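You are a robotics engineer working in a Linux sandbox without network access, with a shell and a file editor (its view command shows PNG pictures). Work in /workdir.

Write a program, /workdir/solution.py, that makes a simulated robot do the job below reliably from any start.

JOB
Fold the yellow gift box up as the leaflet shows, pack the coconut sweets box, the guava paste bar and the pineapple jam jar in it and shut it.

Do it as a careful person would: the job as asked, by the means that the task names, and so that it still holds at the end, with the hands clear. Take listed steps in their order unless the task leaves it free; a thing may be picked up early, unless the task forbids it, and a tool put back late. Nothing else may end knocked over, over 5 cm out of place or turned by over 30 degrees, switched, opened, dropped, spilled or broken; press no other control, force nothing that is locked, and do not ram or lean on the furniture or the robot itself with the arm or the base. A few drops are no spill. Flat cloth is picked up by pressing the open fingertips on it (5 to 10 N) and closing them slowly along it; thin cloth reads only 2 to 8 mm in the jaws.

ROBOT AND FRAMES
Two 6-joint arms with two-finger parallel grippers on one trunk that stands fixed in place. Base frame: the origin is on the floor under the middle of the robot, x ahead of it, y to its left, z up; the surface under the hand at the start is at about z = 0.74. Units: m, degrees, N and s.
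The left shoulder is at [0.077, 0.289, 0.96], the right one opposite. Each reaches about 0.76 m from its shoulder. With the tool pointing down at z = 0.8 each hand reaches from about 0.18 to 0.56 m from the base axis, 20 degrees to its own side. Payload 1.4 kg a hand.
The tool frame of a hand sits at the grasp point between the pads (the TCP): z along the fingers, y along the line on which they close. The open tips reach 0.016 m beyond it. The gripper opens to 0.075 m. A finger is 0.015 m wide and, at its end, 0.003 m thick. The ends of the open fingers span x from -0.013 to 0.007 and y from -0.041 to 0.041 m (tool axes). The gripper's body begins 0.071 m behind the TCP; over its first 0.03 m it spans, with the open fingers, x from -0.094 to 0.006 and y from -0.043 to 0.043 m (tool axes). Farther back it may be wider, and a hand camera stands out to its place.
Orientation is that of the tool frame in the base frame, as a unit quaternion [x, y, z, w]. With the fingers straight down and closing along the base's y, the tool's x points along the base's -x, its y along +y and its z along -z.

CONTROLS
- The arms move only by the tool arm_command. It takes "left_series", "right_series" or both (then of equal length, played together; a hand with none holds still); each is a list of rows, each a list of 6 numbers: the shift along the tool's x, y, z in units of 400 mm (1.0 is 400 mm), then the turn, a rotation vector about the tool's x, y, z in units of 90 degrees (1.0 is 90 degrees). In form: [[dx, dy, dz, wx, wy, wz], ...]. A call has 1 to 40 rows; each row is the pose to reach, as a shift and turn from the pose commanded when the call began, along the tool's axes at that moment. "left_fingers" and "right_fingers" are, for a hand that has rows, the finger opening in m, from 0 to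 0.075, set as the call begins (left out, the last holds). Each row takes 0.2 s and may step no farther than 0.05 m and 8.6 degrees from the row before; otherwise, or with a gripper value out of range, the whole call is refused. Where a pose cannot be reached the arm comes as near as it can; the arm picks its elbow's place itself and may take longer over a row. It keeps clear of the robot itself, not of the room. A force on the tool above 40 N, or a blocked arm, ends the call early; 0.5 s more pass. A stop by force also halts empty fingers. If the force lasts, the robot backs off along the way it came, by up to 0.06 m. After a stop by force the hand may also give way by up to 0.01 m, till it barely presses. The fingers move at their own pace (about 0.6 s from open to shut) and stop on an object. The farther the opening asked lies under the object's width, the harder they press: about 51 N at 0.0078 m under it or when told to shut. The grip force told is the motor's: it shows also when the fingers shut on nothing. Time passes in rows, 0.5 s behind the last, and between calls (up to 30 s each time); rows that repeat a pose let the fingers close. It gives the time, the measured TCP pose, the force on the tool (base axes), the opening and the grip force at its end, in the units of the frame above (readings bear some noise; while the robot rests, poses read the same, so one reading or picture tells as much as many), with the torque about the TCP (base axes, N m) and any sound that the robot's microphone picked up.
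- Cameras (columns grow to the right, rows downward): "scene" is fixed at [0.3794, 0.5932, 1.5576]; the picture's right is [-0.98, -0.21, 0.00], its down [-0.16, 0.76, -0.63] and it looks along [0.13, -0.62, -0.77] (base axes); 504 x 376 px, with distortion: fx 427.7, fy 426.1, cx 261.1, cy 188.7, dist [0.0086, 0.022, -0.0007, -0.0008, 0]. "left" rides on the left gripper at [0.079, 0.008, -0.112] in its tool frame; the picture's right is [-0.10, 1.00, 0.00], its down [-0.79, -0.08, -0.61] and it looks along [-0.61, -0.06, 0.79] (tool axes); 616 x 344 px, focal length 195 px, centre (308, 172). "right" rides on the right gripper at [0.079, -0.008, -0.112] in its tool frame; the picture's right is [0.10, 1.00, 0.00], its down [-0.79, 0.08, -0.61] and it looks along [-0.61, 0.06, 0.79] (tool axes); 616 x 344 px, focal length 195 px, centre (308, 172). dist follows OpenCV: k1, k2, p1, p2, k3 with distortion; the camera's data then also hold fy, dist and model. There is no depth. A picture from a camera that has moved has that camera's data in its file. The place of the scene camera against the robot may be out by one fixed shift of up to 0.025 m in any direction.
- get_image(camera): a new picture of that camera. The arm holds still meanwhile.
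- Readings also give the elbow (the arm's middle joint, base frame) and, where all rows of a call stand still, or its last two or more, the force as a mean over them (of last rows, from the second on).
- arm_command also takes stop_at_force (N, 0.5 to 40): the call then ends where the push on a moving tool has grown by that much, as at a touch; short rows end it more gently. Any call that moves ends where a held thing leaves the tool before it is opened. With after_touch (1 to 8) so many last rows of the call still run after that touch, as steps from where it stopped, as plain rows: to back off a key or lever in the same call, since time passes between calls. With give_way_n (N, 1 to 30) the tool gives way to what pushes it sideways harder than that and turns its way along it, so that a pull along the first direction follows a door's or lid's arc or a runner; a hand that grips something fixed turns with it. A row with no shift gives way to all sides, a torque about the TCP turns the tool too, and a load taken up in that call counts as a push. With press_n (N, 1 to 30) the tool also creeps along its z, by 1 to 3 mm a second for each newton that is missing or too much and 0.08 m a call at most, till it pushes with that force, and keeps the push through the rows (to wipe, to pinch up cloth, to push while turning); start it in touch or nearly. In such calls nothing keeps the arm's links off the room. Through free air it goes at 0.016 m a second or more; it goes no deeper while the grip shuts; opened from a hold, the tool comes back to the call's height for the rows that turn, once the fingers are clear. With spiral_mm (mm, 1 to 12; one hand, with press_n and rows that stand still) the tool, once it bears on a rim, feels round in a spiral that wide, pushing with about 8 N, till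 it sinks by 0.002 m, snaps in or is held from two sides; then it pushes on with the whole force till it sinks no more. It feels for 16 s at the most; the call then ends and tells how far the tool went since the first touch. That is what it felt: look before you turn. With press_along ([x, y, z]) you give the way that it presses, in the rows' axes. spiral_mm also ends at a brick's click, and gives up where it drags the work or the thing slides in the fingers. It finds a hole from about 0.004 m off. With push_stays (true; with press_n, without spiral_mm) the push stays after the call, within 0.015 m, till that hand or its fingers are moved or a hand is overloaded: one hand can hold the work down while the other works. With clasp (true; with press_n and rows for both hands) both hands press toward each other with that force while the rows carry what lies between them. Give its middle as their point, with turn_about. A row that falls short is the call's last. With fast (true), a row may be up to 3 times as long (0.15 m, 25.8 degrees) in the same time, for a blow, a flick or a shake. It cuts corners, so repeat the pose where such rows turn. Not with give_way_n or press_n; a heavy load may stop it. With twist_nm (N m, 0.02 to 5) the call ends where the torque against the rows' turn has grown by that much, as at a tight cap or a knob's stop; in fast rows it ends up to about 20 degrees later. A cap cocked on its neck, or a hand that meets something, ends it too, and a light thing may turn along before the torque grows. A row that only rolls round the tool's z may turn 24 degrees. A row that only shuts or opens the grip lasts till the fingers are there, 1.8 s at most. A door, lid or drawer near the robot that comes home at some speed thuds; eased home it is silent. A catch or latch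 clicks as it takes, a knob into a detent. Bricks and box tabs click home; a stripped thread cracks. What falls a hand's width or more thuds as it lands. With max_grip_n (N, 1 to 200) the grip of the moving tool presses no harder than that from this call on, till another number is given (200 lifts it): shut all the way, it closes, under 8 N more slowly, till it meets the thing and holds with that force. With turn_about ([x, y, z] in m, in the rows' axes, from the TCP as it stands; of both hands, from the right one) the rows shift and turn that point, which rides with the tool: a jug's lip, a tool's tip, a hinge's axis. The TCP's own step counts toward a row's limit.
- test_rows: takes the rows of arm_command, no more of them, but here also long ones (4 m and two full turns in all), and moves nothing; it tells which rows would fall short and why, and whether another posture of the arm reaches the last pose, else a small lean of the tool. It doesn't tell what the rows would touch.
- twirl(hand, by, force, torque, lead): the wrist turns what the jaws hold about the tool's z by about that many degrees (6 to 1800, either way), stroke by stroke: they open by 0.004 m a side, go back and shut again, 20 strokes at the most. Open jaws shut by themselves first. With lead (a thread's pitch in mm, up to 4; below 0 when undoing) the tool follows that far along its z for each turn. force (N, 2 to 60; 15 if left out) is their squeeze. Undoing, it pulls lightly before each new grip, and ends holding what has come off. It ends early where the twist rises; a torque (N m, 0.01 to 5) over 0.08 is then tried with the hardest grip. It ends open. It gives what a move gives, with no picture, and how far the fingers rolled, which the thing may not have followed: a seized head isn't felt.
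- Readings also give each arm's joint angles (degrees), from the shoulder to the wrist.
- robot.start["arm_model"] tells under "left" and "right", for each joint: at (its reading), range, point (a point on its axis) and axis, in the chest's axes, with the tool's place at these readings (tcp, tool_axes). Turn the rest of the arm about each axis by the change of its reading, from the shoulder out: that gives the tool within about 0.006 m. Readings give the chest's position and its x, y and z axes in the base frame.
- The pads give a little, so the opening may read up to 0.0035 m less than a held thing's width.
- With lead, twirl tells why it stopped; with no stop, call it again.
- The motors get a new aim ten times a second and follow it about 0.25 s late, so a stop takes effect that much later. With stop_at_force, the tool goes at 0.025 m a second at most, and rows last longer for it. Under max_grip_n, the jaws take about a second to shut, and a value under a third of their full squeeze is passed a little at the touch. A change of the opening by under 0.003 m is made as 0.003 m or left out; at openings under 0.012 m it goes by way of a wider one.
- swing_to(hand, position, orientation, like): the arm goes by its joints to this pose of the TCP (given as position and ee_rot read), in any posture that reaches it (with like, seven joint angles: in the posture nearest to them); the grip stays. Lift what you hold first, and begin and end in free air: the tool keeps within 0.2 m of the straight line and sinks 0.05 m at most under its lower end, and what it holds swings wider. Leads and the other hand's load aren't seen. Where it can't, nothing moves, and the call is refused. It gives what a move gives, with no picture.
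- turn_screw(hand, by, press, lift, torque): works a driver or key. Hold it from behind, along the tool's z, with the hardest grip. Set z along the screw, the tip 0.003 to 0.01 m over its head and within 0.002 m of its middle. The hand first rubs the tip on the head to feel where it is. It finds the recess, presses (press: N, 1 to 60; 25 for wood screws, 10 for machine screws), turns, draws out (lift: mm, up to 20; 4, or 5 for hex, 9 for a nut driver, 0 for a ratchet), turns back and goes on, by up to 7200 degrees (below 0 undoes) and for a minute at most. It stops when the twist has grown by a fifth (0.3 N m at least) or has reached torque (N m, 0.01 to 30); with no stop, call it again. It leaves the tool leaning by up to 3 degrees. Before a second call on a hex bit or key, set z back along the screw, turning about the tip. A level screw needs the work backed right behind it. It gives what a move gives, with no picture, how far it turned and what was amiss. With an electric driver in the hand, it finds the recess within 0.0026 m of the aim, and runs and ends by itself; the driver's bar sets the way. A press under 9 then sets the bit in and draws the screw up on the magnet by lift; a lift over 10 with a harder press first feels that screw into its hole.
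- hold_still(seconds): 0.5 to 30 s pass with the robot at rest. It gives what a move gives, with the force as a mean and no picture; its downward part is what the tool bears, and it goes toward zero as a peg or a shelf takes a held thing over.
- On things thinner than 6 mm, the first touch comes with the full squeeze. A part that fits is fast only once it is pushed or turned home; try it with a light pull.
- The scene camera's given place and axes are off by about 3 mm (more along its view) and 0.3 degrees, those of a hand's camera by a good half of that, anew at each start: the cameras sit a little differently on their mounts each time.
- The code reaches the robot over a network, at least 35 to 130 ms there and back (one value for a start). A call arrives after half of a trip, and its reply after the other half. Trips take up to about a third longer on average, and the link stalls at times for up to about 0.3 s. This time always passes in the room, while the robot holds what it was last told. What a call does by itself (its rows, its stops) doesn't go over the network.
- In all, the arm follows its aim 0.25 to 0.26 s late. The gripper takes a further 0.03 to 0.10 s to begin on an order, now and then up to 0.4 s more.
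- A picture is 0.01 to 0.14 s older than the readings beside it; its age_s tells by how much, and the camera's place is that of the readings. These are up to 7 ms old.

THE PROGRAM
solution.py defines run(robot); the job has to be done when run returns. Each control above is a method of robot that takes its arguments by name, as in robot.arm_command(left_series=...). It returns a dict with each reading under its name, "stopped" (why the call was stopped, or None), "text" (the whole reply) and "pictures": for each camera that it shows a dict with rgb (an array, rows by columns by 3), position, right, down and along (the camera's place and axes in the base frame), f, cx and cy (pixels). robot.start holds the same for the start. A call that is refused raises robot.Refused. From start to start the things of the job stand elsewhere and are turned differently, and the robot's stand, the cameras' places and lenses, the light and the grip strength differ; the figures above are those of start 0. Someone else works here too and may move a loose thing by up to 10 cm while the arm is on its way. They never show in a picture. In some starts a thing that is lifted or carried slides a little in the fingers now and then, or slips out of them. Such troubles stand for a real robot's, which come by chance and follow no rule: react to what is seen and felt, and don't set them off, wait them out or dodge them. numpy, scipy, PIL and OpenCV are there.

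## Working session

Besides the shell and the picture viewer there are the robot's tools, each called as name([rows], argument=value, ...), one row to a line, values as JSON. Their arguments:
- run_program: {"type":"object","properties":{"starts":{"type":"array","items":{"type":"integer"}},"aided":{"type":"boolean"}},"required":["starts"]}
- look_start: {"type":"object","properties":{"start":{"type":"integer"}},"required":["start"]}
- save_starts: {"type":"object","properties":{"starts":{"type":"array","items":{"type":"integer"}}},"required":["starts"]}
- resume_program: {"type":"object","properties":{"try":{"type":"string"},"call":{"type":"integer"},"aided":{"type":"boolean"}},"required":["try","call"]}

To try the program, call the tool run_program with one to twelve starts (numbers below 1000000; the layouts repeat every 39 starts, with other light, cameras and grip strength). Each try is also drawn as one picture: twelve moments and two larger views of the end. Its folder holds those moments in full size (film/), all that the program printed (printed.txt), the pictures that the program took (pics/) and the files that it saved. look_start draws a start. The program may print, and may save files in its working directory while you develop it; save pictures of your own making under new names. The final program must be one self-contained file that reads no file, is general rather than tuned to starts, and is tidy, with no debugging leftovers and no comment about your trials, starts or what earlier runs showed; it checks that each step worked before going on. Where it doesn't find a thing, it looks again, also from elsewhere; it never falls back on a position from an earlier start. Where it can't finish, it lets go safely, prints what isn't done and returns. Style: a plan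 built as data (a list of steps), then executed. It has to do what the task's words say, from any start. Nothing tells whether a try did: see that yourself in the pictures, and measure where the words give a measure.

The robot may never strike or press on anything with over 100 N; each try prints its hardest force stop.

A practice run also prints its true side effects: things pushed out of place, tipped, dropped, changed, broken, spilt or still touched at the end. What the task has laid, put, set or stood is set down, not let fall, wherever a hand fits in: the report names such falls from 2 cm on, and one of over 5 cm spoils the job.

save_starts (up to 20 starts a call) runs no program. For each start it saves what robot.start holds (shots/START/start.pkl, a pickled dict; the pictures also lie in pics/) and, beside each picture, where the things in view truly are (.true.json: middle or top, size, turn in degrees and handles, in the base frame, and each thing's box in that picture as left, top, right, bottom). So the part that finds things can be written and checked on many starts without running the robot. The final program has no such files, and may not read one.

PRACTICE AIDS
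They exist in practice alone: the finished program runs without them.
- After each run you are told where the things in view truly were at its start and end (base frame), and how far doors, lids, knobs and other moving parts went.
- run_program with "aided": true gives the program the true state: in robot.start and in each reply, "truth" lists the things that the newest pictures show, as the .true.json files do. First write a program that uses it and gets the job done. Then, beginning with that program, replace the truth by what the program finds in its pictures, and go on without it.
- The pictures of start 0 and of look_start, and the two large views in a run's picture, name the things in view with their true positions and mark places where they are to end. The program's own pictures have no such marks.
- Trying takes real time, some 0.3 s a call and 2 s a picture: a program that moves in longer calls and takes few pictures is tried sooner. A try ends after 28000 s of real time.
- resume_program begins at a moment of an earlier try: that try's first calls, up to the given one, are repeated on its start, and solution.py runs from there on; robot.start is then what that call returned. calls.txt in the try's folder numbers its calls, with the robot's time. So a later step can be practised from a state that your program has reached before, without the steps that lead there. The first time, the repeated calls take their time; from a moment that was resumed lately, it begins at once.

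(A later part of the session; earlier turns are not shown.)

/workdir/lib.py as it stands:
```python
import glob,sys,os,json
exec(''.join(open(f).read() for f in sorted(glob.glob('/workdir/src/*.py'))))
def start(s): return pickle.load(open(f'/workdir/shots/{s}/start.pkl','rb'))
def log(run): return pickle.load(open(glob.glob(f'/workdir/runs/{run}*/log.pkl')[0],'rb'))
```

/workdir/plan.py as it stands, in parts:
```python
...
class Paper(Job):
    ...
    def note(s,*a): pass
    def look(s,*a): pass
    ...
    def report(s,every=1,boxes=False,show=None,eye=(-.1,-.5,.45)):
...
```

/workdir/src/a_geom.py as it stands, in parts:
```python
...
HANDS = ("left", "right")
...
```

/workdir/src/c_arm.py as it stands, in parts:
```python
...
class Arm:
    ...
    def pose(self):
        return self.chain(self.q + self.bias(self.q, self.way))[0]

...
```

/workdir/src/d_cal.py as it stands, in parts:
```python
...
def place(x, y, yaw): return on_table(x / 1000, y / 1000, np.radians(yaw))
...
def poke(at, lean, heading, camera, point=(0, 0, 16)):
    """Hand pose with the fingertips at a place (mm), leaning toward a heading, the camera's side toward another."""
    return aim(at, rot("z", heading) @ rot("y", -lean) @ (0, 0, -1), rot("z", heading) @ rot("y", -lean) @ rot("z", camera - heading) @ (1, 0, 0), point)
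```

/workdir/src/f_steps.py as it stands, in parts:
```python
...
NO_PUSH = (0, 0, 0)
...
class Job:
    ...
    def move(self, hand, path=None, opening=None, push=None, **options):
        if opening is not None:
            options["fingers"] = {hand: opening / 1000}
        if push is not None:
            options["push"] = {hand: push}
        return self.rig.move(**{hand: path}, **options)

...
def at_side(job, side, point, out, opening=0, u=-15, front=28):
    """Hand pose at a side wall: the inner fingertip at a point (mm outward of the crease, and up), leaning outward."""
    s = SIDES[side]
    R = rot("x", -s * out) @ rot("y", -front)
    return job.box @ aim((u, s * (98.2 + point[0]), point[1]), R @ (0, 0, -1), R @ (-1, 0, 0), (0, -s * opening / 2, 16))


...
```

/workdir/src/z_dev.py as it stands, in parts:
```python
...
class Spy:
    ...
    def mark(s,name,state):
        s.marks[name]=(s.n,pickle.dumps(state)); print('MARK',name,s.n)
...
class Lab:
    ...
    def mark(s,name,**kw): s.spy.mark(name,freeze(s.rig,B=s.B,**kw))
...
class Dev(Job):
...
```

```bash
cd /workdir; cat src/f_steps.py src/z_dev.py; cat t; cat e22.py
```

```text
# ---------------------------------------------------------------- steps

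SIDES = {"L": 1, "R": -1}
WORKER = {"L": "left", "R": "right"}
OTHER = {"left": "right", "right": "left"}
SIGN = {"left": 1, "right": -1}
NO_PUSH = (0, 0, 0)
BACK_PLACE = place(378, 255, -90)
PARK = {"left": tool((330, 330, 930), 15, -20), "right": tool((330, -230, 930), 15, 20)}


class Job:
    def __init__(self, robot):
        self.rig = Rig(robot)
        self.box = None
        self.angle = {}
        self.grip = {}

    def move(self, hand, path=None, opening=None, push=None, **options):
        if opening is not None:
            options["fingers"] = {hand: opening / 1000}
        if push is not None:
            options["push"] = {hand: push}
        return self.rig.move(**{hand: path}, **options)

    def crease(self, name):
        return self.box @ hinge(name, self.angle)

    def wait(self, seconds):
        self.rig.take(self.rig.robot.hold_still(seconds=seconds))

    def at_front(self, hand, angle=None, out=22, box=None):
        """Pose of the hand that holds the front wall."""
        angle = self.angle["front"] if angle is None else angle
        return (self.box if box is None else box) @ hinge("front") @ jaws(angle, out, *self.grip[hand])


def take_front(job, hand, v, lean, camera):
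    job.grip[hand] = (-v, lean, camera)
    T = job.at_front(hand)
    job.move(hand, [lift(25) @ T @ pose((0, 0, -.06)), T @ pose((0, 0, -.045))], opening=30, hold=1)
    job.move(hand, T, step=.012, hold=1)
    job.move(hand, opening=0, hold=4, max_grip_n=40)
    job.note("pinch", hand)


def leave_front(job, hand):
    job.move(hand, job.at_front(hand), push=NO_PUSH, hold=1)
    job.move(hand, opening=22, hold=2)
    T = job.at_front(hand)
    job.move(hand, [T @ pose((0, 0, -.045)), lift(25) @ T @ pose((0, 0, -.06))], step=.015)
    del job.grip[hand]


def carry(job, hand, goal):
    job.move(hand, [job.at_front(hand, box=between(job.box, goal, s)) for s in (.25, .5, .75, 1)], push=NO_PUSH, hold=1)
    job.box = goal


def park(job, hand):
    job.move(hand, PARK[hand], push=NO_PUSH, step=.04, turn=8)


def fold_back(job):
    carry(job, "left", BACK_PLACE)
    a = job.angle["front"]
    W = lambda p, lean=55: job.crease("back") @ poke(p, lean, 180, -90)
    job.rig.move(left=lift(42) @ job.at_front("left", a - 19), right=W((230, 0, 70)), fingers={"right": 0})
    job.move("right", W((218, 0, 14)), hold=1)
    job.move("right", W((190, 0, 6)), step=.012, hold=1)
    job.move("left", job.at_front("left", a - 6), step=.01)
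    leave_front(job, "left")
    D = lambda z, lean=40: job.box @ poke((-20, 0, z), lean, 0, -90)
    job.move("left", D(85), opening=0)
    job.move("left", D(25), hold=1)
    job.move("left", D(3), step=.008)
    job.move("left", [D(3)] * 2, push=(0, 0, -12))
    job.look("right")
    edge = [polar(200, t) + (-16, 0, -19) for t in (15, 30)]
    job.move("right", [W(p) for p in edge + [polar(175, 45), polar(173, 60)]] + [W(polar(171, t), 65) for t in (75, 90, 100)], step=.02, hold=2)
    job.move("right", [W(polar(173, t), 65) for t in (85, 70, 55)] + [W(polar(190, 40), 65), W(polar(170, 22), 72), W(polar(68, 38, 0, 10), 70)], step=.02)
    def bend(t, force):
        job.move("right", W(polar(68, t, 0, 3), np.clip(190 - t, 56, 70)), push=job.crease("back")[:3, :3] @ polar(0, t, 0, -force), step=.008)
    for t in (60, 80, 100, 120, 138):
        bend(t, min(2.3, t / 45))
    job.note("135", *HANDS)
    job.move("left", D(3), push=NO_PUSH)
    away = D(3) @ pose((0, 0, -.065))
    job.move("left", [away, job.box @ poke((-120, 0, 62), 33, 0, -90), job.box @ poke((-175, 0, 75), 18, 0, -90)], step=.015)
    job.note("left gone", "right")
    force, last = 2.5, polar(68, 158, 0, 3)
    for _ in range(6):
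        tip = apply(inv(job.crease("back")) @ job.rig.arm["right"].pose(), TIP) * 1000
        if tip[2] < last[2] + 2:
            break
        height = max(tip[2] - 14, last[2])
        run = np.sqrt(68 ** 2 - height ** 2) - np.sqrt(68 ** 2 - tip[2] ** 2)
        job.move("right", W((tip[0] - .7 * run, 0, height), 52), push=(0, 0, -force), step=.006, hold=1)
        job.note(force, "right")
        force += .6
    job.wait(15)
    job.note("dwelt", "right")
    tip = apply(inv(job.crease("back")) @ job.rig.arm["right"].pose(), TIP) * 1000
    job.box = job.box @ pose(((tip - last)[0] / 1000, 0, 0))
    job.move("right", [W(polar(68, t, 0, 8), 60) for t in (140, 120, 100, 70)], push=NO_PUSH, step=.025)
    job.angle["back"] = 88
    job.move("right", [W((70, 0, 70), 60), W((130, 0, 130), 45)])
    job.look("left")


def bend_front(job, hand, angle, force=1):
    start, job.angle["front"] = job.angle["front"], angle
    job.move(hand, [job.at_front(hand, a) for a in np.linspace(start, angle, 5)[1:]], push=(0, 0, -force), hold=1)


def hold_for(job, hand, goal):
    """Take the front wall near its end on the hand's own side, and bring the box to a place."""
    s = SIGN[hand]
    take_front(job, hand, s * 58, s * -30, -s)
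    bend_front(job, hand, 88)
    carry(job, hand, goal)
    job.move(hand, job.at_front(hand), push=(0, 0, -3), hold=1)


def turn_back(job):
    take_front(job, "left", -20, 0, 1)
    park(job, "right")
    bend_front(job, "left", 118, 2)
    job.note("bent", "left")
    job.wait(20)
    bend_front(job, "left", 80)
    carry(job, "left", place(440, 190, -12))


def let_go(job, hand):
    bend_front(job, hand, 70, 0)
    leave_front(job, hand)
    park(job, hand)
    job.look("scene")


def fold_ear(job, name):
    """Sweep an ear round with the fingertips, far enough that it stays square."""
    side, end = name[-1], 1 if name[0] == "b" else -1
    hand, s = WORKER[side], SIDES[side]
    wall = hinge(PANELS[name][0]) @ pose(R=rot("y", -job.angle[PANELS[name][0]]))
    first, last = ((53, 78, 135), (52, 55, 105)) if end > 0 else ((44, 95, 100), (42, 105, 100))
    def at(t, r=36, off=4., height=22):
        c, n = cs(t)
        point = np.array([height, end * s * (95 + r * c + off * n), r * n - off * c])
        lean, heading, camera = (np.interp(t, (30, 130), pair) for pair in zip(first, last))
        return job.box @ poke(apply(wall, point / 1000) * 1000, lean, -s * heading, s * camera)
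    job.move(hand, [lift(70) @ at(0, 85, 28), at(0, 75, 28, 32)], opening=0, hold=1)
    job.move(hand, [at(0, 40, 28), at(0, 39, 10)] + [at(t) for t in range(10, 161, 15)], step=.012, hold=1)
    job.note("bent", *HANDS)
    job.wait(5)
    job.move(hand, [at(t) for t in (140, 120, 100, 80)] + [at(80, 36, 25), lift(50) @ at(80, 36, 50)], step=.015)
    job.note("rest")


def at_side(job, side, point, out, opening=0, u=-15, front=28):
    """Hand pose at a side wall: the inner fingertip at a point (mm outward of the crease, and up), leaning outward."""
    s = SIDES[side]
    R = rot("x", -s * out) @ rot("y", -front)
    return job.box @ aim((u, s * (98.2 + point[0]), point[1]), R @ (0, 0, -1), R @ (-1, 0, 0), (0, -s * opening / 2, 16))


def inner_face(outer, rolled, r=30, off=1.5):
    """Point on the inner half of a side wall, as the outer half rises and the inner one rolls over."""
    way = lambda a: np.array(cs(a))
    return (0, 1.4) + 51.1 * way(outer) + 6.9 * way(outer + rolled / 2) + r * way(outer + rolled) + off * way(outer + rolled - 90)


def raise_side(job, side):
    hand, s = WORKER[side], SIDES[side]
    holder = OTHER[hand]
    at = lambda point, opening=0: at_side(job, side, point, 45, opening)
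    edge = job.box @ pose((0, -s * .2, 0))
    raised = lift(6) @ edge @ pose(R=rot("x", s * 7)) @ inv(edge) @ job.box
    job.rig.move(**{holder: job.at_front(holder, job.rest - 10, box=raised), hand: at((135, 70))}, fingers={hand: 0}, push={holder: NO_PUSH})
    job.move(hand, at((125, 12)), hold=1)
    job.note("lifted", *HANDS)
    job.move(hand, at((92, 6)), step=.012, hold=1)
    job.move(holder, job.at_front(holder), step=.01, push=(0, 0, -3), hold=1)
    job.move(hand, [at(108 * np.array(cs(a)) - (15, 18)) for a in (20, 35)] + [at(inner_face(a, 12, off=3.5)) for a in (45, 60)], step=.015)
    job.look(hand)
    for outer, rolled, opening in ((75, 12, 12), (90, 15, 24), (90, 40, 36), (90, 65, 46)):
        job.move(hand, at(inner_face(outer, rolled, off=2.5), opening), opening=opening, step=.012)
    job.note("up", *HANDS)


def roll_side(job, side, low=25):
    hand = WORKER[side]
    for rolled in (90, 105, 120, 135, 150, 165, 180):
        tip = inner_face(90, rolled)
        span = np.array([2.5, low]) - tip
        out = np.degrees(np.arctan2(-span[1], span[0]))
        job.move(hand, at_side(job, side, tip, out, norm(span)), opening=norm(span), step=.008, max_grip_n=25)
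        job.note((rolled, round(out), round(norm(span))), hand)
    job.move(hand, opening=0, hold=5)
    job.note("shut", *HANDS)
    job.move(hand, opening=22, hold=3)
    job.note("open", *HANDS)
# ---- development aids
import pickle, time
np.set_printoptions(precision=4, suppress=True, linewidth=200)
DOWN = np.diag([-1., 1, -1])
def diff(A,B): return np.round(np.r_[(A[:3,3]-B[:3,3])*1000, np.degrees(rotvec(A[:3,:3]@B[:3,:3].T))],1)
class Spy:
    def __init__(s,robot): s.robot=robot; s.start=robot.start; s.Refused=robot.Refused; s.log=[]; s.n=0; s.last=robot.start; s.rig=None; s.marks={}
    def __getattr__(s,name):
        def call(**kw):
            r=getattr(s.robot,name)(**kw); s.n+=1
            if r.get('truth') is not None: s.last=r
            e=dict(n=s.n,name=name,r={k:v for k,v in r.items() if k!='text'},kw={k:v for k,v in kw.items() if not k.endswith('series')})
            if s.rig: e['arm']={h:dict(command=a.command,goal=a.goal,errors=a.errors.copy(),way=a.way,q=a.q) for h,a in s.rig.arm.items()}
            s.log.append(e)
            extra=[l for l in r['text'].split('\n') if not l.startswith(('t:','left_','right_','chest','left joints','right joints','taken','stops so far','hardest press','stopped in'))]
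            if extra or r['stopped']: print('  !',s.n,(r['stopped'] or '')[:90],[e[-110:] for e in extra])
            if 'out of reach' in r['text'] and name!='test_rows': raise RuntimeError('reach')
            return r
        return call
    def things(s): return {t['name'].replace('yellow gift box ','').replace('yellow gift box','box'):t for t in s.last.get('truth') or []}
    def angles(s,tag=''):
        T=s.things(); b=T.get('box',{})
        print(s.n,tag,b.get('centre'),b.get('yaw'),b.get('tilt'),' '.join(''.join(w[0] for w in k.split())+'=%.0f'%t['now'] for k,t in sorted(T.items()) if abs(t.get('now',0))>1.5))
    def mark(s,name,state):
        s.marks[name]=(s.n,pickle.dumps(state)); print('MARK',name,s.n)
    def save(s): pickle.dump(s.log,open('log.pkl','wb')); pickle.dump(s.marks,open('marks.pkl','wb'))
def true_box(things):
    T={t['name']:t for t in things}; b=T['yellow gift box']
    known={'front wall':(-56.5,0),'back wall':(56.5,0),'left outer wall':(0,98.2),'right outer wall':(0,-98.2)}
    flat={'left inner wall':(0,156.2),'right inner wall':(0,-156.2),'left wall top':(0,149.3),'right wall top':(0,-149.3),'left front ear':(-82.7,95),'right front ear':(-82.7,-95),'left back ear':(82.7,95),'right back ear':(82.7,-95)}
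    P=[(0,0)];Q=[b['centre'][:2]]
    for n,p in {**known,**flat}.items():
        t=T.get('yellow gift box '+n)
        if t and t['pivot'][2]<0.743 and (n in known or abs(t['now'])<1): P.append(p);Q.append(t['pivot'][:2])
    P=np.array(P)@[1,1j]/1000;Q=np.array(Q)@[1,1j]
    a=np.angle(np.sum((Q-Q.mean())*np.conj(P-P.mean()))) if len(P)>6 else np.radians(b['yaw']+90); t=Q.mean()-P.mean()*np.exp(1j*a)
    return on_table(t.real,t.imag,a)
def freeze(rig,**kw):
    return dict(arm={h:dict(a.__dict__) for h,a in rig.arm.items()},rig={k:v for k,v in rig.__dict__.items() if k not in('robot','reply','arm')},**kw)
def thaw(spy,run,name):
    n,blob=pickle.load(open(f'/workdir/runs/{run}/marks.pkl','rb'))[name]; S=pickle.loads(blob)
    rig=Rig.__new__(Rig); rig.robot=spy; rig.reply=spy.start; rig.__dict__.update(S['rig']); rig.arm={}
    for h,d in S['arm'].items(): rig.arm[h]=Arm.__new__(Arm); rig.arm[h].push=np.zeros(3); rig.arm[h].__dict__.update(d)
    if 'left_position' in spy.start: rig.take(spy.start)
    spy.n=n; spy.rig=rig
    return rig,S
class Lab:
    def __init__(s,robot,run,name):
        s.spy=Spy(robot); s.rig,s.S=thaw(s.spy,run,name); s.B=s.S['B']
    def see(s,tag='',cam='scene',expect=None):
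        if type(s.spy.robot).__name__=='Mock':
            if expect is not None: s.B=expect
            return s.B
        s.rig.picture(cam); s.spy.angles(tag)
        try: s.B=true_box(s.spy.last['truth'])
        except KeyError: print('no box')
        return s.B
    def tip(s,h,B=None): return (apply(inv(s.B if B is None else B)@s.rig.arm[h].pose(),TIP)*1000).round().astype(int).tolist()
    def err(s,h): a=s.rig.arm[h]; return (inv(s.B)[:3,:3]@(apply(a.pose(),TIP)-apply(a.goal,TIP))*1000).round().astype(int).tolist()
    def rep(s,tag='',*hands): s.spy.angles(str(tag)+''.join(' %s%s e%s w%.0f'%(h[0],s.tip(h),s.err(h),s.rig.arm[h].width*1000) for h in hands).replace(', ',','))
    def now(s,name,default=0): return default if type(s.spy.robot).__name__=='Mock' else s.spy.things().get(name,{}).get('now',default)
    def mark(s,name,**kw): s.spy.mark(name,freeze(s.rig,B=s.B,**kw))
    def wait(s,t): s.rig.take(s.spy.hold_still(seconds=t))
Z0=(0,0,0)

NAMES={'front':'front wall','back':'back wall','lid':'lid','tuck':'tuck flap'}
for _s,_w in (('L','left'),('R','right')): NAMES.update({'fear'+_s:_w+' front ear','bear'+_s:_w+' back ear','outer'+_s:_w+' outer wall','top'+_s:_w+' wall top','inner'+_s:_w+' inner wall','wing'+_s:_w+' lid wing'})
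class Dev(Job):
    def __init__(s,robot,run,name):
        s.spy=Spy(robot); s.rig,S=thaw(s.spy,run,name); s.mock=type(robot).__name__=='Mock'
        s.box=S.get('B'); s.angle={}; s.grip={}; s.__dict__.update(S.get('job',{}))
    def true(s):
        T=s.spy.things(); return {k:T[v]['now'] for k,v in NAMES.items() if v in T}
    def look(s,cam):
        if s.mock: return
        s.rig.picture(cam); s.note('look '+cam)
        try: s.box=true_box(s.spy.last['truth']); s.angle.update({k:v for k,v in s.true().items() if k in s.angle and not(k=='front' and s.grip)})
        except KeyError: print('no box')
    def note(s,tag='',*hands):
        if s.mock: return
        t=str(tag)
        for h in hands:
            a=s.rig.arm[h]; p=apply(inv(s.box)@a.pose(),TIP)*1000; e=p-apply(inv(s.box)@a.goal,TIP)*1000
            t+=' %s(%d,%d,%d)e(%d,%d,%d)w%.0f'%(h[0],*p.round(),*e.round(),a.width*1000)
        try:
            B=true_box(s.spy.last['truth']); d=diff(B,s.box); b=s.spy.things()['box']; t+=' box%+d,%+d,%+d'%(d[0],d[1],d[5])+(' z%d t%d'%(b['centre'][2]*1000-741,b['tilt']) if b['tilt'] or b['centre'][2]>.742 else '')
        except KeyError: pass
        print(s.spy.n,t,' '.join('%s=%.0f'%kv for kv in s.true().items() if abs(kv[1])>1.5))
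    def mark(s,name): s.spy.mark(name,freeze(s.rig,job={k:v for k,v in s.__dict__.items() if k not in('spy','rig','mock')}))
    def do(s,f,*a):
        f(s,*a); s.mark('_'.join([f.__name__]+[x for x in a if isinstance(x,str)]))
    def __enter__(s): return s
    def __exit__(s,*a): s.spy.save()
#!/bin/bash
# ./t eN.py [G] : build, dry-run from the Dev(...) mark named in the file
cd /workdir; ./mk $1 >/dev/null
python3 - "$@" <<'P'
import re,sys,pickle,subprocess
run,name=re.search(r"Dev\(robot,'([^']+)','([^']+)'",open(sys.argv[1]).read()).groups()
n=pickle.load(open(f'runs/{run}/marks.pkl','rb'))[name][0]
print('resume',run,n,flush=True); subprocess.run(['python3','dry.py',run,str(n)]+sys.argv[2:])
P
def run(robot):
    with Dev(robot,'031_start7','turned') as J:
        J.rig.resync(*HANDS); J.grip['left']=(25,0,1); J.angle['front']=46; J.box=place(410,260,-90); J.rest=68
        J.do(fold_back); J.do(turn_back); J.do(let_go,'left')
        J.do(hold_for,'right',place(450,155,5)); J.look('right'); J.do(fold_ear,'bearL'); J.do(fold_ear,'fearL'); J.look('left'); J.do(raise_side,'L'); J.do(roll_side,'L')
```

```bash
cd /workdir; cat src/b_model.py; cat mk; cat dry.py; cat plan.py; cat b8.py; cat ang.py; cat pics.py; ls runs | tail -12; ls runs/044_start7 runs/044_start7/film
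```

```text
CARD=0.0027
def _mirror(half): return half+[(u,-v) for u,v in half[::-1]]
def _arc(cu,cv,r,a0,a1,n): return [(cu+r*np.cos(a),cv+r*np.sin(a)) for a in np.radians(np.linspace(a0,a1,n))]
_EAR=[(60,95),(104.5,95),(103.5,122),(91,147),(63,147),(60,143.5)]
# name: parent, point on the crease, direction from the crease into the panel, outline (mm)
PANELS={'base':(None,None,None,_mirror([(-56.5,98.2),(56.5,98.2)])),
 'front':('base',(-56.5,0),(-1,0),_mirror([(-56.5,95),(-107,95)]+_arc(-107,0,11,90,15,4))),
 'back':('base',(56.5,0),(1,0),_mirror([(56.5,95),(107.5,95)])),
 'lid':('back',(107.5,0),(1,0),_mirror([(107.5,87.3),(216,87.3)])),
 'tuck':('lid',(216,0),(1,0),_mirror([(216,82.5)]+_arc(238.5,60.5,22,90,0,5)))}
for side,sg in (('L',1),('R',-1)):
    for name,parent,at,pts in (
        ('fear','front',95,[(-u,v) for u,v in _EAR]),('bear','back',95,_EAR),
        ('outer','base',98.2,[(-57,98.2),(57,98.2),(57,149.3),(-57,149.3)]),
        ('top','outer'+side,149.3,[(-54,149.3),(54,149.3),(54,156.2),(-54,156.2)]),
        ('inner','top'+side,156.2,[(-54,156.2),(54,156.2),(51,206),(39.5,206),(39,209),(20,209),(19.5,206),(-19.5,206),(-20,209),(-39,209),(-39.5,206),(-51,206)]),
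        ('wing','lid',87.3,[(109,87.3),(208,87.3),(194.5,129.5),(156,129.5),(135,117),(119,104),(111,94)])):
        PANELS[name+side]=(parent,(0,sg*at),(0,sg),[(u,sg*v) for u,v in pts])
SLOTS=[[(su*17.7,sv*89),(su*41.3,sv*89),(su*41.3,sv*93.6),(su*17.7,sv*93.6)] for su in(1,-1) for sv in(1,-1)]
POLY={n:np.array(p[3])/1000 for n,p in PANELS.items()}
def panel_poses(ang):
    T={'base':np.eye(4)}
    for n,(par,at,out,_) in PANELS.items():
        if par:
            c=np.array([at[0]/1000,at[1]/1000,CARD/2]); R=rot((out[1],-out[0],0),ang.get(n,0.))
            T[n]=T[par]@pose(c-R@c,R)
    return T
def cam_pose(c): return pose(c['position'],Rotation.from_matrix(np.array([c['right'],c['down'],c['along']]).T).as_matrix())
def project(c,P):
    z=np.maximum(P[...,2],1e-3); x=P[...,0]/z; y=P[...,1]/z
    if 'dist' in c:
        k1,k2,p1,p2,k3=c['dist']; r2=x*x+y*y; s=1+k1*r2+k2*r2*r2+k3*r2**3
        x,y=x*s+2*p1*x*y+p2*(r2+2*x*x), y*s+p1*(r2+2*y*y)+2*p2*x*y
    return np.stack([c['cx']-.5+c['f']*x, c['cy']-.5+c.get('fy',c['f'])*y],-1)
def flat_outline(step=0.004):
    pts=[];nrm=[]
    def inside(p): return any(cv2.pointPolygonTest((P*1000).astype(np.float32),(float(p[0]*1000),float(p[1]*1000)),False)>=0 for P in POLY.values())
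    for P,hole in [(P,0) for P in POLY.values()]+[(np.array(S)/1000,1) for S in SLOTS]:
        sg=np.sign(np.sum(P[:,0]*np.roll(P[:,1],-1)-P[:,1]*np.roll(P[:,0],-1)))*(-1 if hole else 1)
        for a,b in zip(P,np.roll(P,-1,0)):
            L=np.linalg.norm(b-a); n=int(L/step+.5)
            if L<0.004: continue
            o=sg*np.array([b[1]-a[1],a[0]-b[0]])/L
            for s in (np.arange(n)+.5)/n:
                p=a+(b-a)*s
                if hole or not (inside(p+o*.001) or inside(p+o*.005)): pts.append([*p,CARD]);nrm.append([*o,0])
    return np.array(pts),np.array(nrm)
FP,FN=flat_outline()
def yellow(rgb):
    f=rgb.astype(np.float32); return (f[...,0]+f[...,1])/2-f[...,2]
def sample(im,px): return map_coordinates(im,[px[...,1],px[...,0]],order=1,mode='nearest')
def fit_flat(c,X,ranges=(30,20,12,6,3,3)):
    "X: box in camera"
    Y=yellow(c['rgb']); V=c['rgb'].max(-1).astype(np.float32); H,W=Y.shape
    for rng in ranges:
        px=project(c,apply(X,FP)); tn=project(c,apply(X,FP+np.cross([0,0,1],FN)*.001))-px
        n=np.stack([tn[:,1],-tn[:,0]],1); n/=np.linalg.norm(n,axis=1)[:,None]+1e-9
        n*=np.sign(np.sum(n*(project(c,apply(X,FP+FN*.001))-px),1))[:,None]
        s=np.arange(-rng,rng+.1,.25); Q=px[:,None]+s[None,:,None]*n[:,None]
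        g=sample(Y,Q-n[:,None]*.8)-sample(Y,Q+n[:,None]*.8)
        g*=(sample(V,Q+n[:,None]*5)>85)
        k=(g*(1-.5*(s/rng)**2)).argmax(1); i=np.arange(len(k))
        ok=(g[i,k]>25)&(px[:,0]>3)&(px[:,0]<W-4)&(px[:,1]>3)&(px[:,1]<H-4)&(apply(X,FP)[:,2]>.03)
        q=Q[i,k][ok]; nn=n[ok]
        f=lambda x: np.sum((project(c,apply(X@twist(x),FP[ok]))-q)*nn,1)
        r=least_squares(f,np.zeros(6),loss='cauchy',f_scale=rng/6,x_scale=[1,1,1,5,5,5],max_nfev=15)
        X=X@twist(r.x)
    return X,(np.abs(r.fun)<1).sum(),ok.sum(),np.median(np.abs(r.fun))
#!/bin/bash
cd /workdir; cat src/*.py "$@" > solution.py; python3 -m py_compile solution.py; date
"""dry run of solution.py against a kinematic mock: python3 dry.py RUN CALL | START"""
import sys,runpy,copy
from chk import *
class Mock:
    class Refused(Exception): pass
    def __init__(s,st):
        s.start=st; s.base=start(7) if 'arm_model' not in st else st; s.arm={h:Arm(s.base,h) for h in HANDS}; s.r=dict(st); s.r.setdefault('text','')
        for a in s.arm.values(): a.read(st)
        s.cmd={h:a.chain(a.q)[0] for h,a in s.arm.items()}
    def arm_command(s,**kw):
        for h,a in s.arm.items():
            if h+'_series' in kw:
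                for row in kw[h+'_series']:
                    T=s.cmd[h]@pose(np.array(row[:3])*.4,spin(np.array(row[3:])*np.pi/2)); q,ok=a.solve(T,a.q)
                    if ok: a.q=q
                s.cmd[h]=T; T=a.chain(a.q)[0]
                s.r[h+'_position']=T[:3,3].tolist(); s.r[h+'_ee_rot']=Rotation.from_matrix(T[:3,:3]).as_quat().tolist(); s.r[h+'_joint angles']=np.degrees(np.insert(a.q,2,0)).tolist()
            if h+'_fingers' in kw: s.r[h+'_gripper_width']=kw[h+'_fingers']
        s.n=getattr(s,'n',0)+1; P={h:arm_parts(h,a.q,s.r[h+'_gripper_width']) for h,a in s.arm.items()}
        d=dist(P['left'],P['right'],far=.012)
        if d[1]: print('call',s.n,'arms',round(d[0]*1000),d[1:],file=sys.stderr)
        for h in HANDS:
            V=np.concatenate([apply(U,p.V) for p,U in P[h]]); x=V[V[:,2]<.88,0].min(initial=1)
            if V[:,1].min()<-.47: print('call',s.n,h,'wall',round(V[:,1].min(),3),file=sys.stderr)
            d=dist(P[h],GOODS,far=.005)
            if d[1] and 'G' in sys.argv: print('call',s.n,h,'goods',round(d[0]*1000),d[1:],file=sys.stderr)
            if x<.175: print('call',s.n,h,'body',round(x,3),file=sys.stderr)
        s.r['stopped']=None; s.r['text']=''; return dict(s.r)
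    def swing_to(s,**k): return dict(s.r,stopped=None,text='')
    def hold_still(s,seconds): return dict(s.r)
    def get_image(s,camera): return dict(s.r,pictures={camera:s.base['pictures'][camera]},text='',stopped=None)
if __name__=='__main__':
    st=[e for e in log(sys.argv[1]) if e['n']<=int(sys.argv[2]) and 'left_position' in e['r']][-1]['r']
    os.makedirs('/tmp/dry',exist_ok=True); os.chdir('/tmp/dry')
    import io,contextlib
    try:
        with contextlib.redirect_stdout(io.StringIO()): runpy.run_path('/workdir/solution.py')['run'](Mock(st))
        print('dry ok')
    except Exception as e:
        import traceback; tb=traceback.extract_tb(e.__traceback__)
        print('FAIL',repr(e)[:200]); [print('   ',f.lineno,f.name,f.line[:150]) for f in tb if f.filename.endswith('solution.py') and f.name not in('move','motor_path')]
"""offline rating of steps: rate_step(setup, step, *args)"""
from chk import *
class Paper(Job):
    def __init__(s,box,angle,grip={},at={}):
        s.box=box; s.angle=dict(angle); s.grip=dict(grip); s.T=dict(PARK); s.w={h:0 for h in HANDS}; s.states=[]; s.rig=s
        for h in grip: s.T[h]=s.at_front(h)
        s.T.update(at)
    def move(s,hand=None,path=None,opening=None,left=None,right=None,fingers={},**k):
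        P={h:p for h,p in (('left',left),('right',right),(hand,path)) if p is not None}
        P={h:[p] if isinstance(p,np.ndarray) else list(p) for h,p in P.items()}
        if opening is not None: s.w[hand]=opening/1000
        s.w.update(fingers)
        for i in range(max(map(len,P.values()),default=0)):
            for h,p in P.items(): s.T[h]=p[min(i,len(p)-1)]
            s.states.append((dict(s.T),dict(s.w),s.box,dict(s.angle)))
        return True
    def note(s,*a): pass
    def look(s,*a): pass
    def wait(s,*a): pass
    def report(s,every=1,boxes=False,show=None,eye=(-.1,-.5,.45)):
        m={h:(99,) for h in HANDS}; arms=(40,); bx=1; g=40; wall=0; cache={}; hit=(30,); low=1
        for k,(T,w,B,ang) in list(enumerate(s.states))[::every]:
            P={}
            for h in HANDS:
                key=(h,T[h].tobytes(),w[h])
                if key not in cache:
                    q,mm,j=ik(h,T[h]); cache[key]=p=arm_parts(h,q,w[h],T[h]); m[h]=min(m[h],(round(mm),'J%d@%d'%(j,k)))
                    bx=min(bx,bodyx(p)); g=min(g,dist(p,GOODS,far=.04)[0]*1000); wall=min(wall,min(apply(U,x.V)[:,1].min() for x,U in p)); low=min(low,lowest(p))
                    if boxes:
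                        d=dist([x for x in p if x[0].name!='finger'],box_parts(B,ang),far=.03); hit=min(hit,(round(d[0]*1000),h[0],d[1],d[2],k))
                P[h]=cache[key]
            d=dist(P['left'],P['right'],far=.04); arms=min(arms,(round(d[0]*1000),d[1],d[2],k))
        return 'L%s R%s arms%s bx%d goods%d wall%d low%d'%(m['left'],m['right'],arms,bx*1000,g,wall*1000,(low-.74)*1000)+(' box%s'%(hit,) if boxes else '')
    def draw(s,ks,eye=(-.1,-.5,.45),f=800):
        ims=[]
        for k in ks:
            T,w,B,ang=s.states[k]; at=B[:3,3]+[0,0,.07]
            ims.append(render([(TAB,(200,200,200)),(box_parts(B,ang),(40,190,240))]+[(arm_parts(h,ik(h,T[h])[0],w[h],T[h]),(150,110,110) if h=='left' else (110,150,110)) for h in HANDS],at+B[:3,:3]@eye,at,f=f,size=(500,380)))
        sheet(ims,n=2)
from chk import *
def state(run,n):
    Lg=log(run); e=[e for e in Lg if e['n']<=n and 'left_position' in e['r']][-1]; r=e['r']; P={}
    for h in HANDS:
        a=ARM[h]; a.errors=e['arm'][h]['errors']; a.read(r); P[h]=arm_parts(h,a.q+a.bias(a.q,e['arm'][h]['way']),r[h+'_gripper_width'])
    T={t['name'].replace('yellow gift box ',''):t for t in r['truth']}
    N={'front':'front wall','back':'back wall','lid':'lid','tuck':'tuck flap'}
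    for s,w in (('L','left'),('R','right')): N.update({'fear'+s:w+' front ear','bear'+s:w+' back ear','outer'+s:w+' outer wall','top'+s:w+' wall top','inner'+s:w+' inner wall','wing'+s:w+' lid wing'})
    ang={k:T[v]['now'] for k,v in N.items() if v in T}
    return P,true_box(r['truth']),ang
if __name__=='__main__':
    ims=[]; eye=np.array(eval(sys.argv[3]),float)
    for n in eval(sys.argv[2]):
        P,B,ang=state(sys.argv[1],n); at=B[:3,3]+[0,0,.06]
        print(n,[(h[0],round(d[0]*1000),d[1:]) for h in HANDS for d in [dist([p for p in P[h] if p[0].name!='finger'],box_parts(B,ang))]])
        ims.append(render([(TAB,(200,200,200)),(box_parts(B,ang),(40,190,240))]+[(P[h],(150,110,110) if h=='left' else (110,150,110)) for h in P],at+apply(B,eye)-B[:3,3],at,f=800,size=(500,380)))
    sheet(ims,n=2)
from lib import *
Lg=log(sys.argv[1]); lo,hi=int(sys.argv[2]),int(sys.argv[3])
for e in Lg:
    if lo<=e['n']<=hi and e['r'].get('truth'):
        T={t['name'].replace('yellow gift box ',''):t for t in e['r']['truth']}; b=T.get('yellow gift box',{})
        print(e['n'],e['name'][:4],e['r'].get('t'),b.get('centre'),b.get('tilt'),' '.join('%s=%.0f'%(k,T[v]['now']) for k,v in NAMES.items() if v in T and (k in sys.argv[4:] or len(sys.argv)==4 and abs(T[v]['now'])>1.5)))
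import sys,glob,cv2,numpy as np
run=glob.glob(f'/workdir/runs/{sys.argv[1]}*')[0]
F=sorted(glob.glob(run+'/pics/*.png'))
if len(sys.argv)>2: F=[f for f in F if any(('/%03d_'%int(k)) in f for k in sys.argv[2].split(','))] if sys.argv[2]!='all' else F
print([f.split('/')[-1] for f in F])
ims=[cv2.imread(f) for f in F]; ims=[cv2.resize((255*(i/255.)**.75).astype(np.uint8),(int(i.shape[1]*344/i.shape[0]),344)) for i in ims]
ims=[np.pad(i,((0,0),(0,616-i.shape[1]),(0,0))) for i in ims]; ims+=[ims[0]*0]*(len(ims)%2)
cv2.imwrite('/workdir/v/a.png',np.vstack([np.hstack(ims[i:i+2]) for i in range(0,len(ims),2)]))
033_start7
034_start7
035_start7
036_start7
037_start7
038_start7
039_start7
040_start7
041_start7
042_start7
043_start7
044_start7
runs/044_start7:
calls.txt
film
film.png
log.pkl
marks.pkl
pics
printed.txt
solution.py

runs/044_start7/film:
00_103s.png
01_110s.png
02_117s.png
03_134s.png
04_150s.png
05_169s.png
06_206s.png
07_219s.png
08_235s.png
09_265s.png
10_280s.png
11_295s.png
```

View /workdir/start0/pics/000_scene.png

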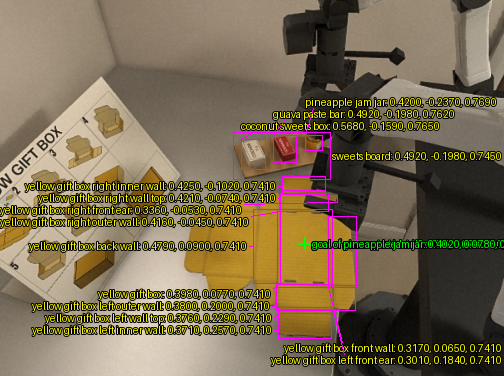

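View /workdir/runs/044_start7/film.png

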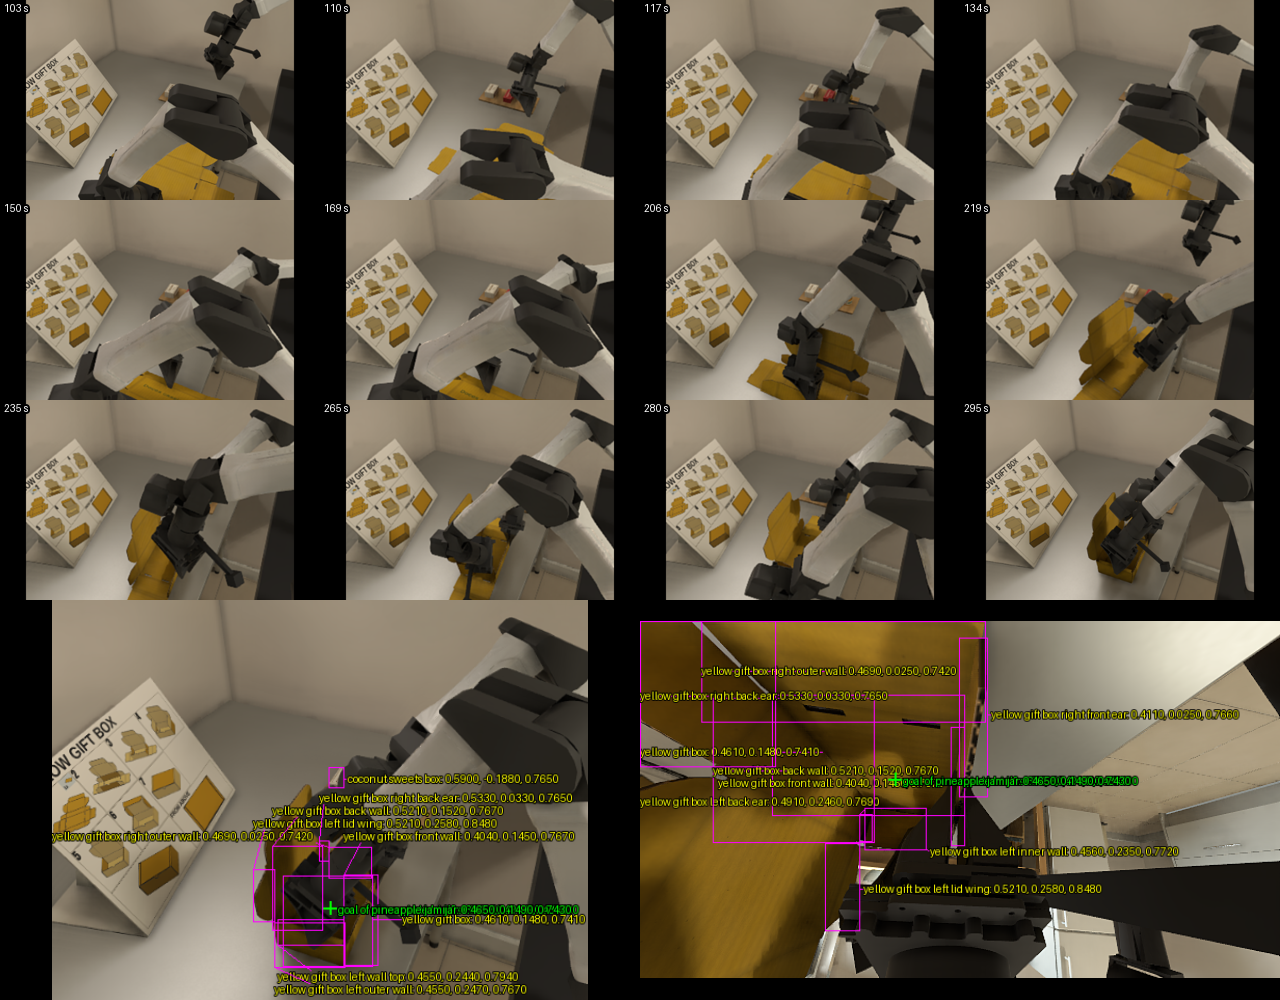

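```bash
cd /workdir; tail -45 runs/044_start7/printed.txt; cat chk.py; python3 - <<'P'
from lib import *
Lg=log('044_start7')
e=Lg[-1]
for t in e['r']['truth']:
    if 'wall' in t['name'] and 'left' in t['name'] or t['name']=='yellow gift box' or 'lid' in t['name']: print(t)
P
```

```text
70 look right box+0,+1,+0 front=46 back=3 lid=3
77 135 l(-20,-2,0)e(-2,-2,-3)w0 r(10,2,53)e(2,2,4)w0 box+0,+1,+0 front=46 back=133 lid=3
79 left gone r(6,0,54)e(-2,0,5)w0 box-1,+7,+0 front=46 back=130 lid=5
80 2.5 r(-5,2,49)e(-1,2,10)w0 box+0,+14,+0 front=46 back=135 lid=6
81 3.1 r(-14,3,47)e(-2,3,12)w0 box+1,+21,-1 front=46 back=138 lid=7 bearL=-3 bearR=-3
82 3.7 r(-24,4,45)e(-3,4,12)w0 box+3,+30,-1 front=46 back=140 lid=8 bearL=-6 bearR=-6
83 4.3 r(-32,6,44)e(-2,6,13)w0 box+4,+37,-1 front=46 back=141 lid=8 bearL=-9 bearR=-9
84 4.8999999999999995 r(-39,6,43)e(-1,6,13)w0 box+5,+43,-1 front=46 back=142 lid=9 bearL=-12 bearR=-12
85 5.499999999999999 r(-45,6,42)e(-1,6,12)w0 box+5,+48,-1 front=46 back=144 lid=9 bearL=-16 bearR=-16
86 dwelt r(-46,6,40)e(-2,6,11)w0 box+5,+48,-1 front=46 back=145 lid=9 bearL=-21 bearR=-21
89 look left box+0,-13,+0 front=45 back=87 lid=6 bearL=-9 bearR=-9
MARK fold_back 89
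92 pinch l(-70,-23,15)e(2,-3,-2)w2 box+0,-1,+0 front=45 back=86 lid=6 bearR=-9
94 bent l(-39,-20,19)e(7,0,-2)w2 box+0,-9,+0 front=115 back=82 lid=5 bearL=-9 bearR=-9
MARK turn_back 97
103 look scene box+0,-1,+0 front=68 back=80 lid=5 bearL=-9
MARK let_go_left 103
106 pinch r(-65,-57,22)e(0,1,0)w2 box+0,+1,+0 front=67 back=80 lid=5 bearL=-9 bearR=-9
MARK hold_for_right 109
110 look right box+5,+0,+0 front=87 back=80 lid=5 bearL=-9 bearR=-9
112 bent l(38,64,22)e(-7,1,-4)w0 r(-61,-58,21)e(1,1,-2)w2 box-2,+0,+0 front=87 back=76 lid=5 bearL=156 bearR=-9
114 rest box-2,+0,+0 front=87 back=76 lid=5 bearL=92 bearR=-9
MARK fold_ear_bearL 114
116 bent l(-41,66,21)e(0,3,-3)w0 r(-62,-59,22)e(0,0,-2)w2 box-2,-1,+0 front=87 back=76 lid=5 fearL=148 bearL=92 bearR=-9
118 rest box-2,-1,+0 front=87 back=76 lid=5 fearL=86 bearL=92 bearR=-9
MARK fold_ear_fearL 118
119 look left box-2,-1,+0 front=87 back=76 fearL=86 bearL=92 bearR=-9
121 lifted l(-18,221,11)e(-3,-2,-1)w0 r(-72,-68,34)e(-4,-7,-9)w2 box-5,-8,+0 z18 t6 front=56 back=76 lid=5 fearL=86 bearL=92 bearR=-9
125 look left box+8,-4,+0 front=87 back=77 fearL=86 bearL=92 outerL=56 topL=7 innerL=6 bearR=-9
129 up l(-12,85,62)e(3,1,5)w46 r(-61,-57,21)e(3,-3,-2)w2 box+0,+0,+0 front=87 back=77 fearL=90 bearL=93 outerL=90 topL=40 innerL=13 bearR=-9
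MARK raise_side_L 129
130 (90, 42, 50) l(-10,83,51)e(5,1,9)w50 box+0,+0,+0 front=87 back=77 fearL=90 bearL=96 outerL=90 topL=56 innerL=12 bearR=-9
131 (105, 34, 45) l(-8,82,47)e(7,0,9)w46 box+0,-1,+0 front=87 back=78 fearL=90 bearL=100 outerL=90 topL=70 innerL=14 bearR=-9
132 (120, 26, 39) l(-7,82,46)e(8,-1,13)w41 box+0,-1,+0 front=87 back=79 lid=5 fearL=91 bearL=101 outerL=90 topL=73 innerL=19
133 (135, 18, 33) l(-5,83,42)e(10,-2,12)w33 box+0,-1,+0 front=87 back=79 lid=5 fearL=92 bearL=98 outerL=90 topL=62 innerL=53
134 (150, 9, 26) l(-5,85,38)e(10,-3,11)w26 box+0,-1,+0 front=87 back=79 fearL=90 bearL=95 outerL=90 topL=62 innerL=72 bearR=-9
135 (165, -1, 19) l(-5,88,35)e(10,-3,10)w18 box+0,-1,+0 front=87 back=79 fearL=90 bearL=93 outerL=90 topL=59 innerL=96 bearR=-9
136 (180, -13, 11) l(-5,93,34)e(10,-2,10)w14 box+0,-1,+0 front=87 back=80 fearL=90 bearL=91 outerL=90 topL=60 innerL=113 bearR=-9
137 shut l(-5,95,34)e(10,-1,10)w12 r(-61,-58,21)e(3,-3,-3)w2 box+0,-1,+0 front=87 back=82 fearL=90 bearL=90 outerL=90 topL=60 innerL=119 bearR=-9
138 open l(-7,92,29)e(8,-3,5)w22 r(-61,-58,21)e(3,-3,-3)w2 box+0,-1,+0 front=87 back=82 fearL=89 bearL=89 outerL=89 topL=58 innerL=108 bearR=-9
MARK roll_side_L 138
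from geo import *
BODY=[(Part('trunk',boxpts((-.1,.160),(-.42,.42),(.3,.87)),.3),np.eye(4))]
BOARD=[(Part('goods',boxpts((.36,.65),(-.33,-.10),(.74,.79)),.05),np.eye(4))]
def BP(x,y,yaw): return on_table(x/1000,y/1000,np.radians(yaw))
def margin(h,Ts):
    r=[ik(h,T) for T in Ts]; k=int(np.argmin([x[1] for x in r])); return round(r[k][1]),'J%d@%d'%(r[k][2],k)
def lowest(parts): return min(apply(U,p.V)[:,2].min() if p.name!='finger' else 9 for p,U in parts)
def bodyx(parts):
    V=np.concatenate([apply(U,p.P) for p,U in parts]); return V[V[:,2]<.88,0].min(initial=1)
def rate(L=None,R=None,wl=0.,wr=0.,B=None,ang=None,show=None,eye=None):
    P={};s=''
    for h,T,w in (('left',L,wl),('right',R,wr)):
        if T is None: continue
        q,m,j=ik(h,T); P[h]=arm_parts(h,q,w,T); s+='%s m%d J%d low%d bx%d '%(h[0],m,j,(lowest(P[h])-.74)*1000,bodyx(P[h])*1000)
        if ang is not None:
            d=dist([p for p in P[h] if p[0].name!='finger'],box_parts(B,ang),far=.03); s+=('[%d %s-%s] '%(d[0]*1000,d[1],d[2]) if d[1] else '')
    if len(P)==2:
        d=dist(P['left'],P['right'],far=.04); s+=('ARMS %d %s-%s'%(d[0]*1000,d[1],d[2]) if d[1] else '')
    if show is not None:
        at=B[:3,3]+[0,0,.08]
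        show.append(render([(TAB,(200,200,200)),(box_parts(B,ang or {}),(40,190,240))]+[(P[h],(150,110,110) if h=='left' else (110,150,110)) for h in P],at+np.array(eye or (.7,.3,.5)),at,f=620,size=(420,330)))
    return s
def sheet(ims,name='v/a.png',n=3):
    ims=ims+[ims[0]*0]*(-len(ims)%n); cv2.imwrite(name,np.vstack([np.hstack(ims[i:i+n]) for i in range(0,len(ims),n)]))
_G=pickle.load(open('/workdir/goods.pkl','rb'))
GOODS=[(Part(n,np.concatenate([v for k,v in _G if (k=='sweets board')==(n=='board')]),.02),np.eye(4)) for n in ('board','goods')]
def free(h,Ts,w=0):
    m=[];bx=[];g=[];lo=[]
    for T in Ts:
        q,mm,j=ik(h,T); m.append((round(mm),j))
        if q is None: return (-99,0),0,0,0
        P=arm_parts(h,q,w,T); bx.append(bodyx(P)); g.append(dist(P,GOODS,far=.04)[0]); lo.append(lowest(P)-.74)
    return min(m),round(min(bx)*1000),round(min(g)*1000),round(min(lo)*1000)
{'name': 'yellow gift box', 'centre': [0.461, 0.148, 0.741], 'size': [0.196, 0.113, 0.003], 'yaw': -86.0, 'tilt': 0, 'foot_top_z': [0.74, 0.743]}
{'name': 'yellow gift box left wall top', 'centre': [0.455, 0.244, 0.794], 'moves': 'turns', 'axis': [1.0, 0.06, 0.0], 'pivot': [0.455, 0.247, 0.792], 'now': 57.6, 'shut_open': [90.0, 0.0]}
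{'name': 'yellow gift box left inner wall', 'centre': [0.456, 0.235, 0.772], 'handles': [[0.456, 0.231, 0.755]], 'moves': 'turns', 'axis': [1.0, 0.06, 0.0], 'pivot': [0.455, 0.241, 0.796], 'now': 108.3, 'shut_open': [90.0, 0.0]}
{'name': 'yellow gift box left outer wall', 'centre': [0.455, 0.247, 0.767], 'moves': 'turns', 'axis': [1.0, 0.06, 0.0], 'pivot': [0.455, 0.246, 0.741], 'now': 89.3, 'shut_open': [90.0, 0.0]}
{'name': 'yellow gift box left lid wing', 'centre': [0.521, 0.258, 0.848], 'handles': [[0.521, 0.273, 0.861]], 'moves': 'turns', 'axis': [0.06, 0.0, 1.0], 'pivot': [0.522, 0.239, 0.845], 'now': 0.4, 'shut_open': [90.0, 0.0]}
```

```bash
cd /workdir; cat > e23.py <<'E'
def run(robot):
    with Dev(robot,'044_start7','roll_side_L') as J:
        h='left'
        T=J.rig.arm[h].pose()
        J.move(h,[at_side(J,'L',(-12,45),0,24),at_side(J,'L',(-12,80),0,24)],opening=24,step=.012)
        J.look(h)
        P=lambda z,v=93,u=-5: J.box@poke((u,v,z),12,0,90)
        J.move(h,P(85),opening=0,hold=2)
        J.move(h,P(62),step=.01,hold=1); J.note('above',h)
        J.move(h,P(55),step=.005,hold=1); J.note('on',h)
        for F in (6,12,18,24):
            J.move(h,[P(54)]*2,push=(0,0,-F),hold=1); J.note(F,*HANDS)
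        J.move(h,P(80),push=NO_PUSH,hold=1); J.note('off',h)
        J.look(h); J.mark('pressed')
E
./t e23.py G
```

```text
resume 044_start7 138
dry okcall 2 arms 10 ('body', 'body')
call 3 arms 3 ('body', 'body')
call 4 arms 0 ('body', 'body')
call 5 arms 2 ('body', 'body')
call 6 arms -4 ('body', 'body')
call 7 arms 4 ('body', 'body')
call 8 arms 5 ('body', 'finger')
```

```bash
cd /workdir; cat > c5.py <<'E'
from plan import *
B=place(461,148,4); ang=dict(front=87,back=82,fearL=90,bearL=90,outerL=90,topL=60,innerL=110)
for lean,head,cam in ((12,0,-90),(0,0,-90),(12,-90,-90),(12,-45,-90),(12,0,-120),(20,0,180),(28,0,180),(12,-30,-135),(15,-90,90),(15,-60,120)):
    J=Paper(B,ang,{'right':(58,30,1)})
    J.move('left',[J.box@poke((-5,93,z),lean,head,cam) for z in (85,54)])
    print(lean,head,cam,J.report(boxes=True))
E
python3 c5.py
```

```text
12 0 -90 L(21, 'J6@0') R(62, 'J4@0') arms(23, 'camera', 'j5', 0) bx355 goods40 wall-312 low79 box(30,)
0 0 -90 L(22, 'J6@0') R(62, 'J4@0') arms(14, 'camera', 'j5', 0) bx355 goods40 wall-312 low79 box(30,)
12 -90 -90 L(27, 'J6@0') R(62, 'J4@0') arms(40,) bx355 goods40 wall-312 low79 box(30,)
12 -45 -90 L(25, 'J6@0') R(62, 'J4@0') arms(34, 'camera', 'j5', 0) bx355 goods40 wall-312 low79 box(30,)
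12 0 -120 L(51, 'J6@0') R(62, 'J4@0') arms(31, 'camera', 'body', 1) bx355 goods40 wall-312 low79 box(18, 'l', 'body', 'wingL', 1)
20 0 180 L(60, 'J4@0') R(62, 'J4@0') arms(40,) bx318 goods40 wall-312 low79 box(14, 'l', 'body', 'lid', 1)
28 0 180 L(54, 'J3@1') R(62, 'J4@0') arms(40,) bx291 goods40 wall-312 low79 box(29, 'l', 'body', 'lid', 1)
12 -30 -135 L(50, 'J4@0') R(62, 'J4@0') arms(40,) bx355 goods40 wall-312 low79 box(3, 'l', 'body', 'wingL', 1)
15 -90 90 L(38, 'J4@0') R(62, 'J4@0') arms(23, 'body', 'finger', 1) bx355 goods40 wall-312 low79 box(15, 'l', 'j5', 'tuck', 1)
15 -60 120 L(47, 'J4@0') R(62, 'J4@0') arms(21, 'body', 'body', 1) bx355 goods40 wall-312 low79 box(5, 'l', 'body', 'lid', 1)
```

```bash
cd /workdir; sed -i 's/poke((u,v,z),12,0,90)/poke((u,v,z),12,-75,-90)/' e23.py; sed -i 's/at_side(J,.L.,(-12,45),0,24),at_side(J,.L.,(-12,80),0,24)/at_side(J,"L",(-12,45),0,24),at_side(J,"L",(-12,85),10,24)/' e23.py; ./t e23.py G
```

```text
resume 044_start7 138
dry ok
```

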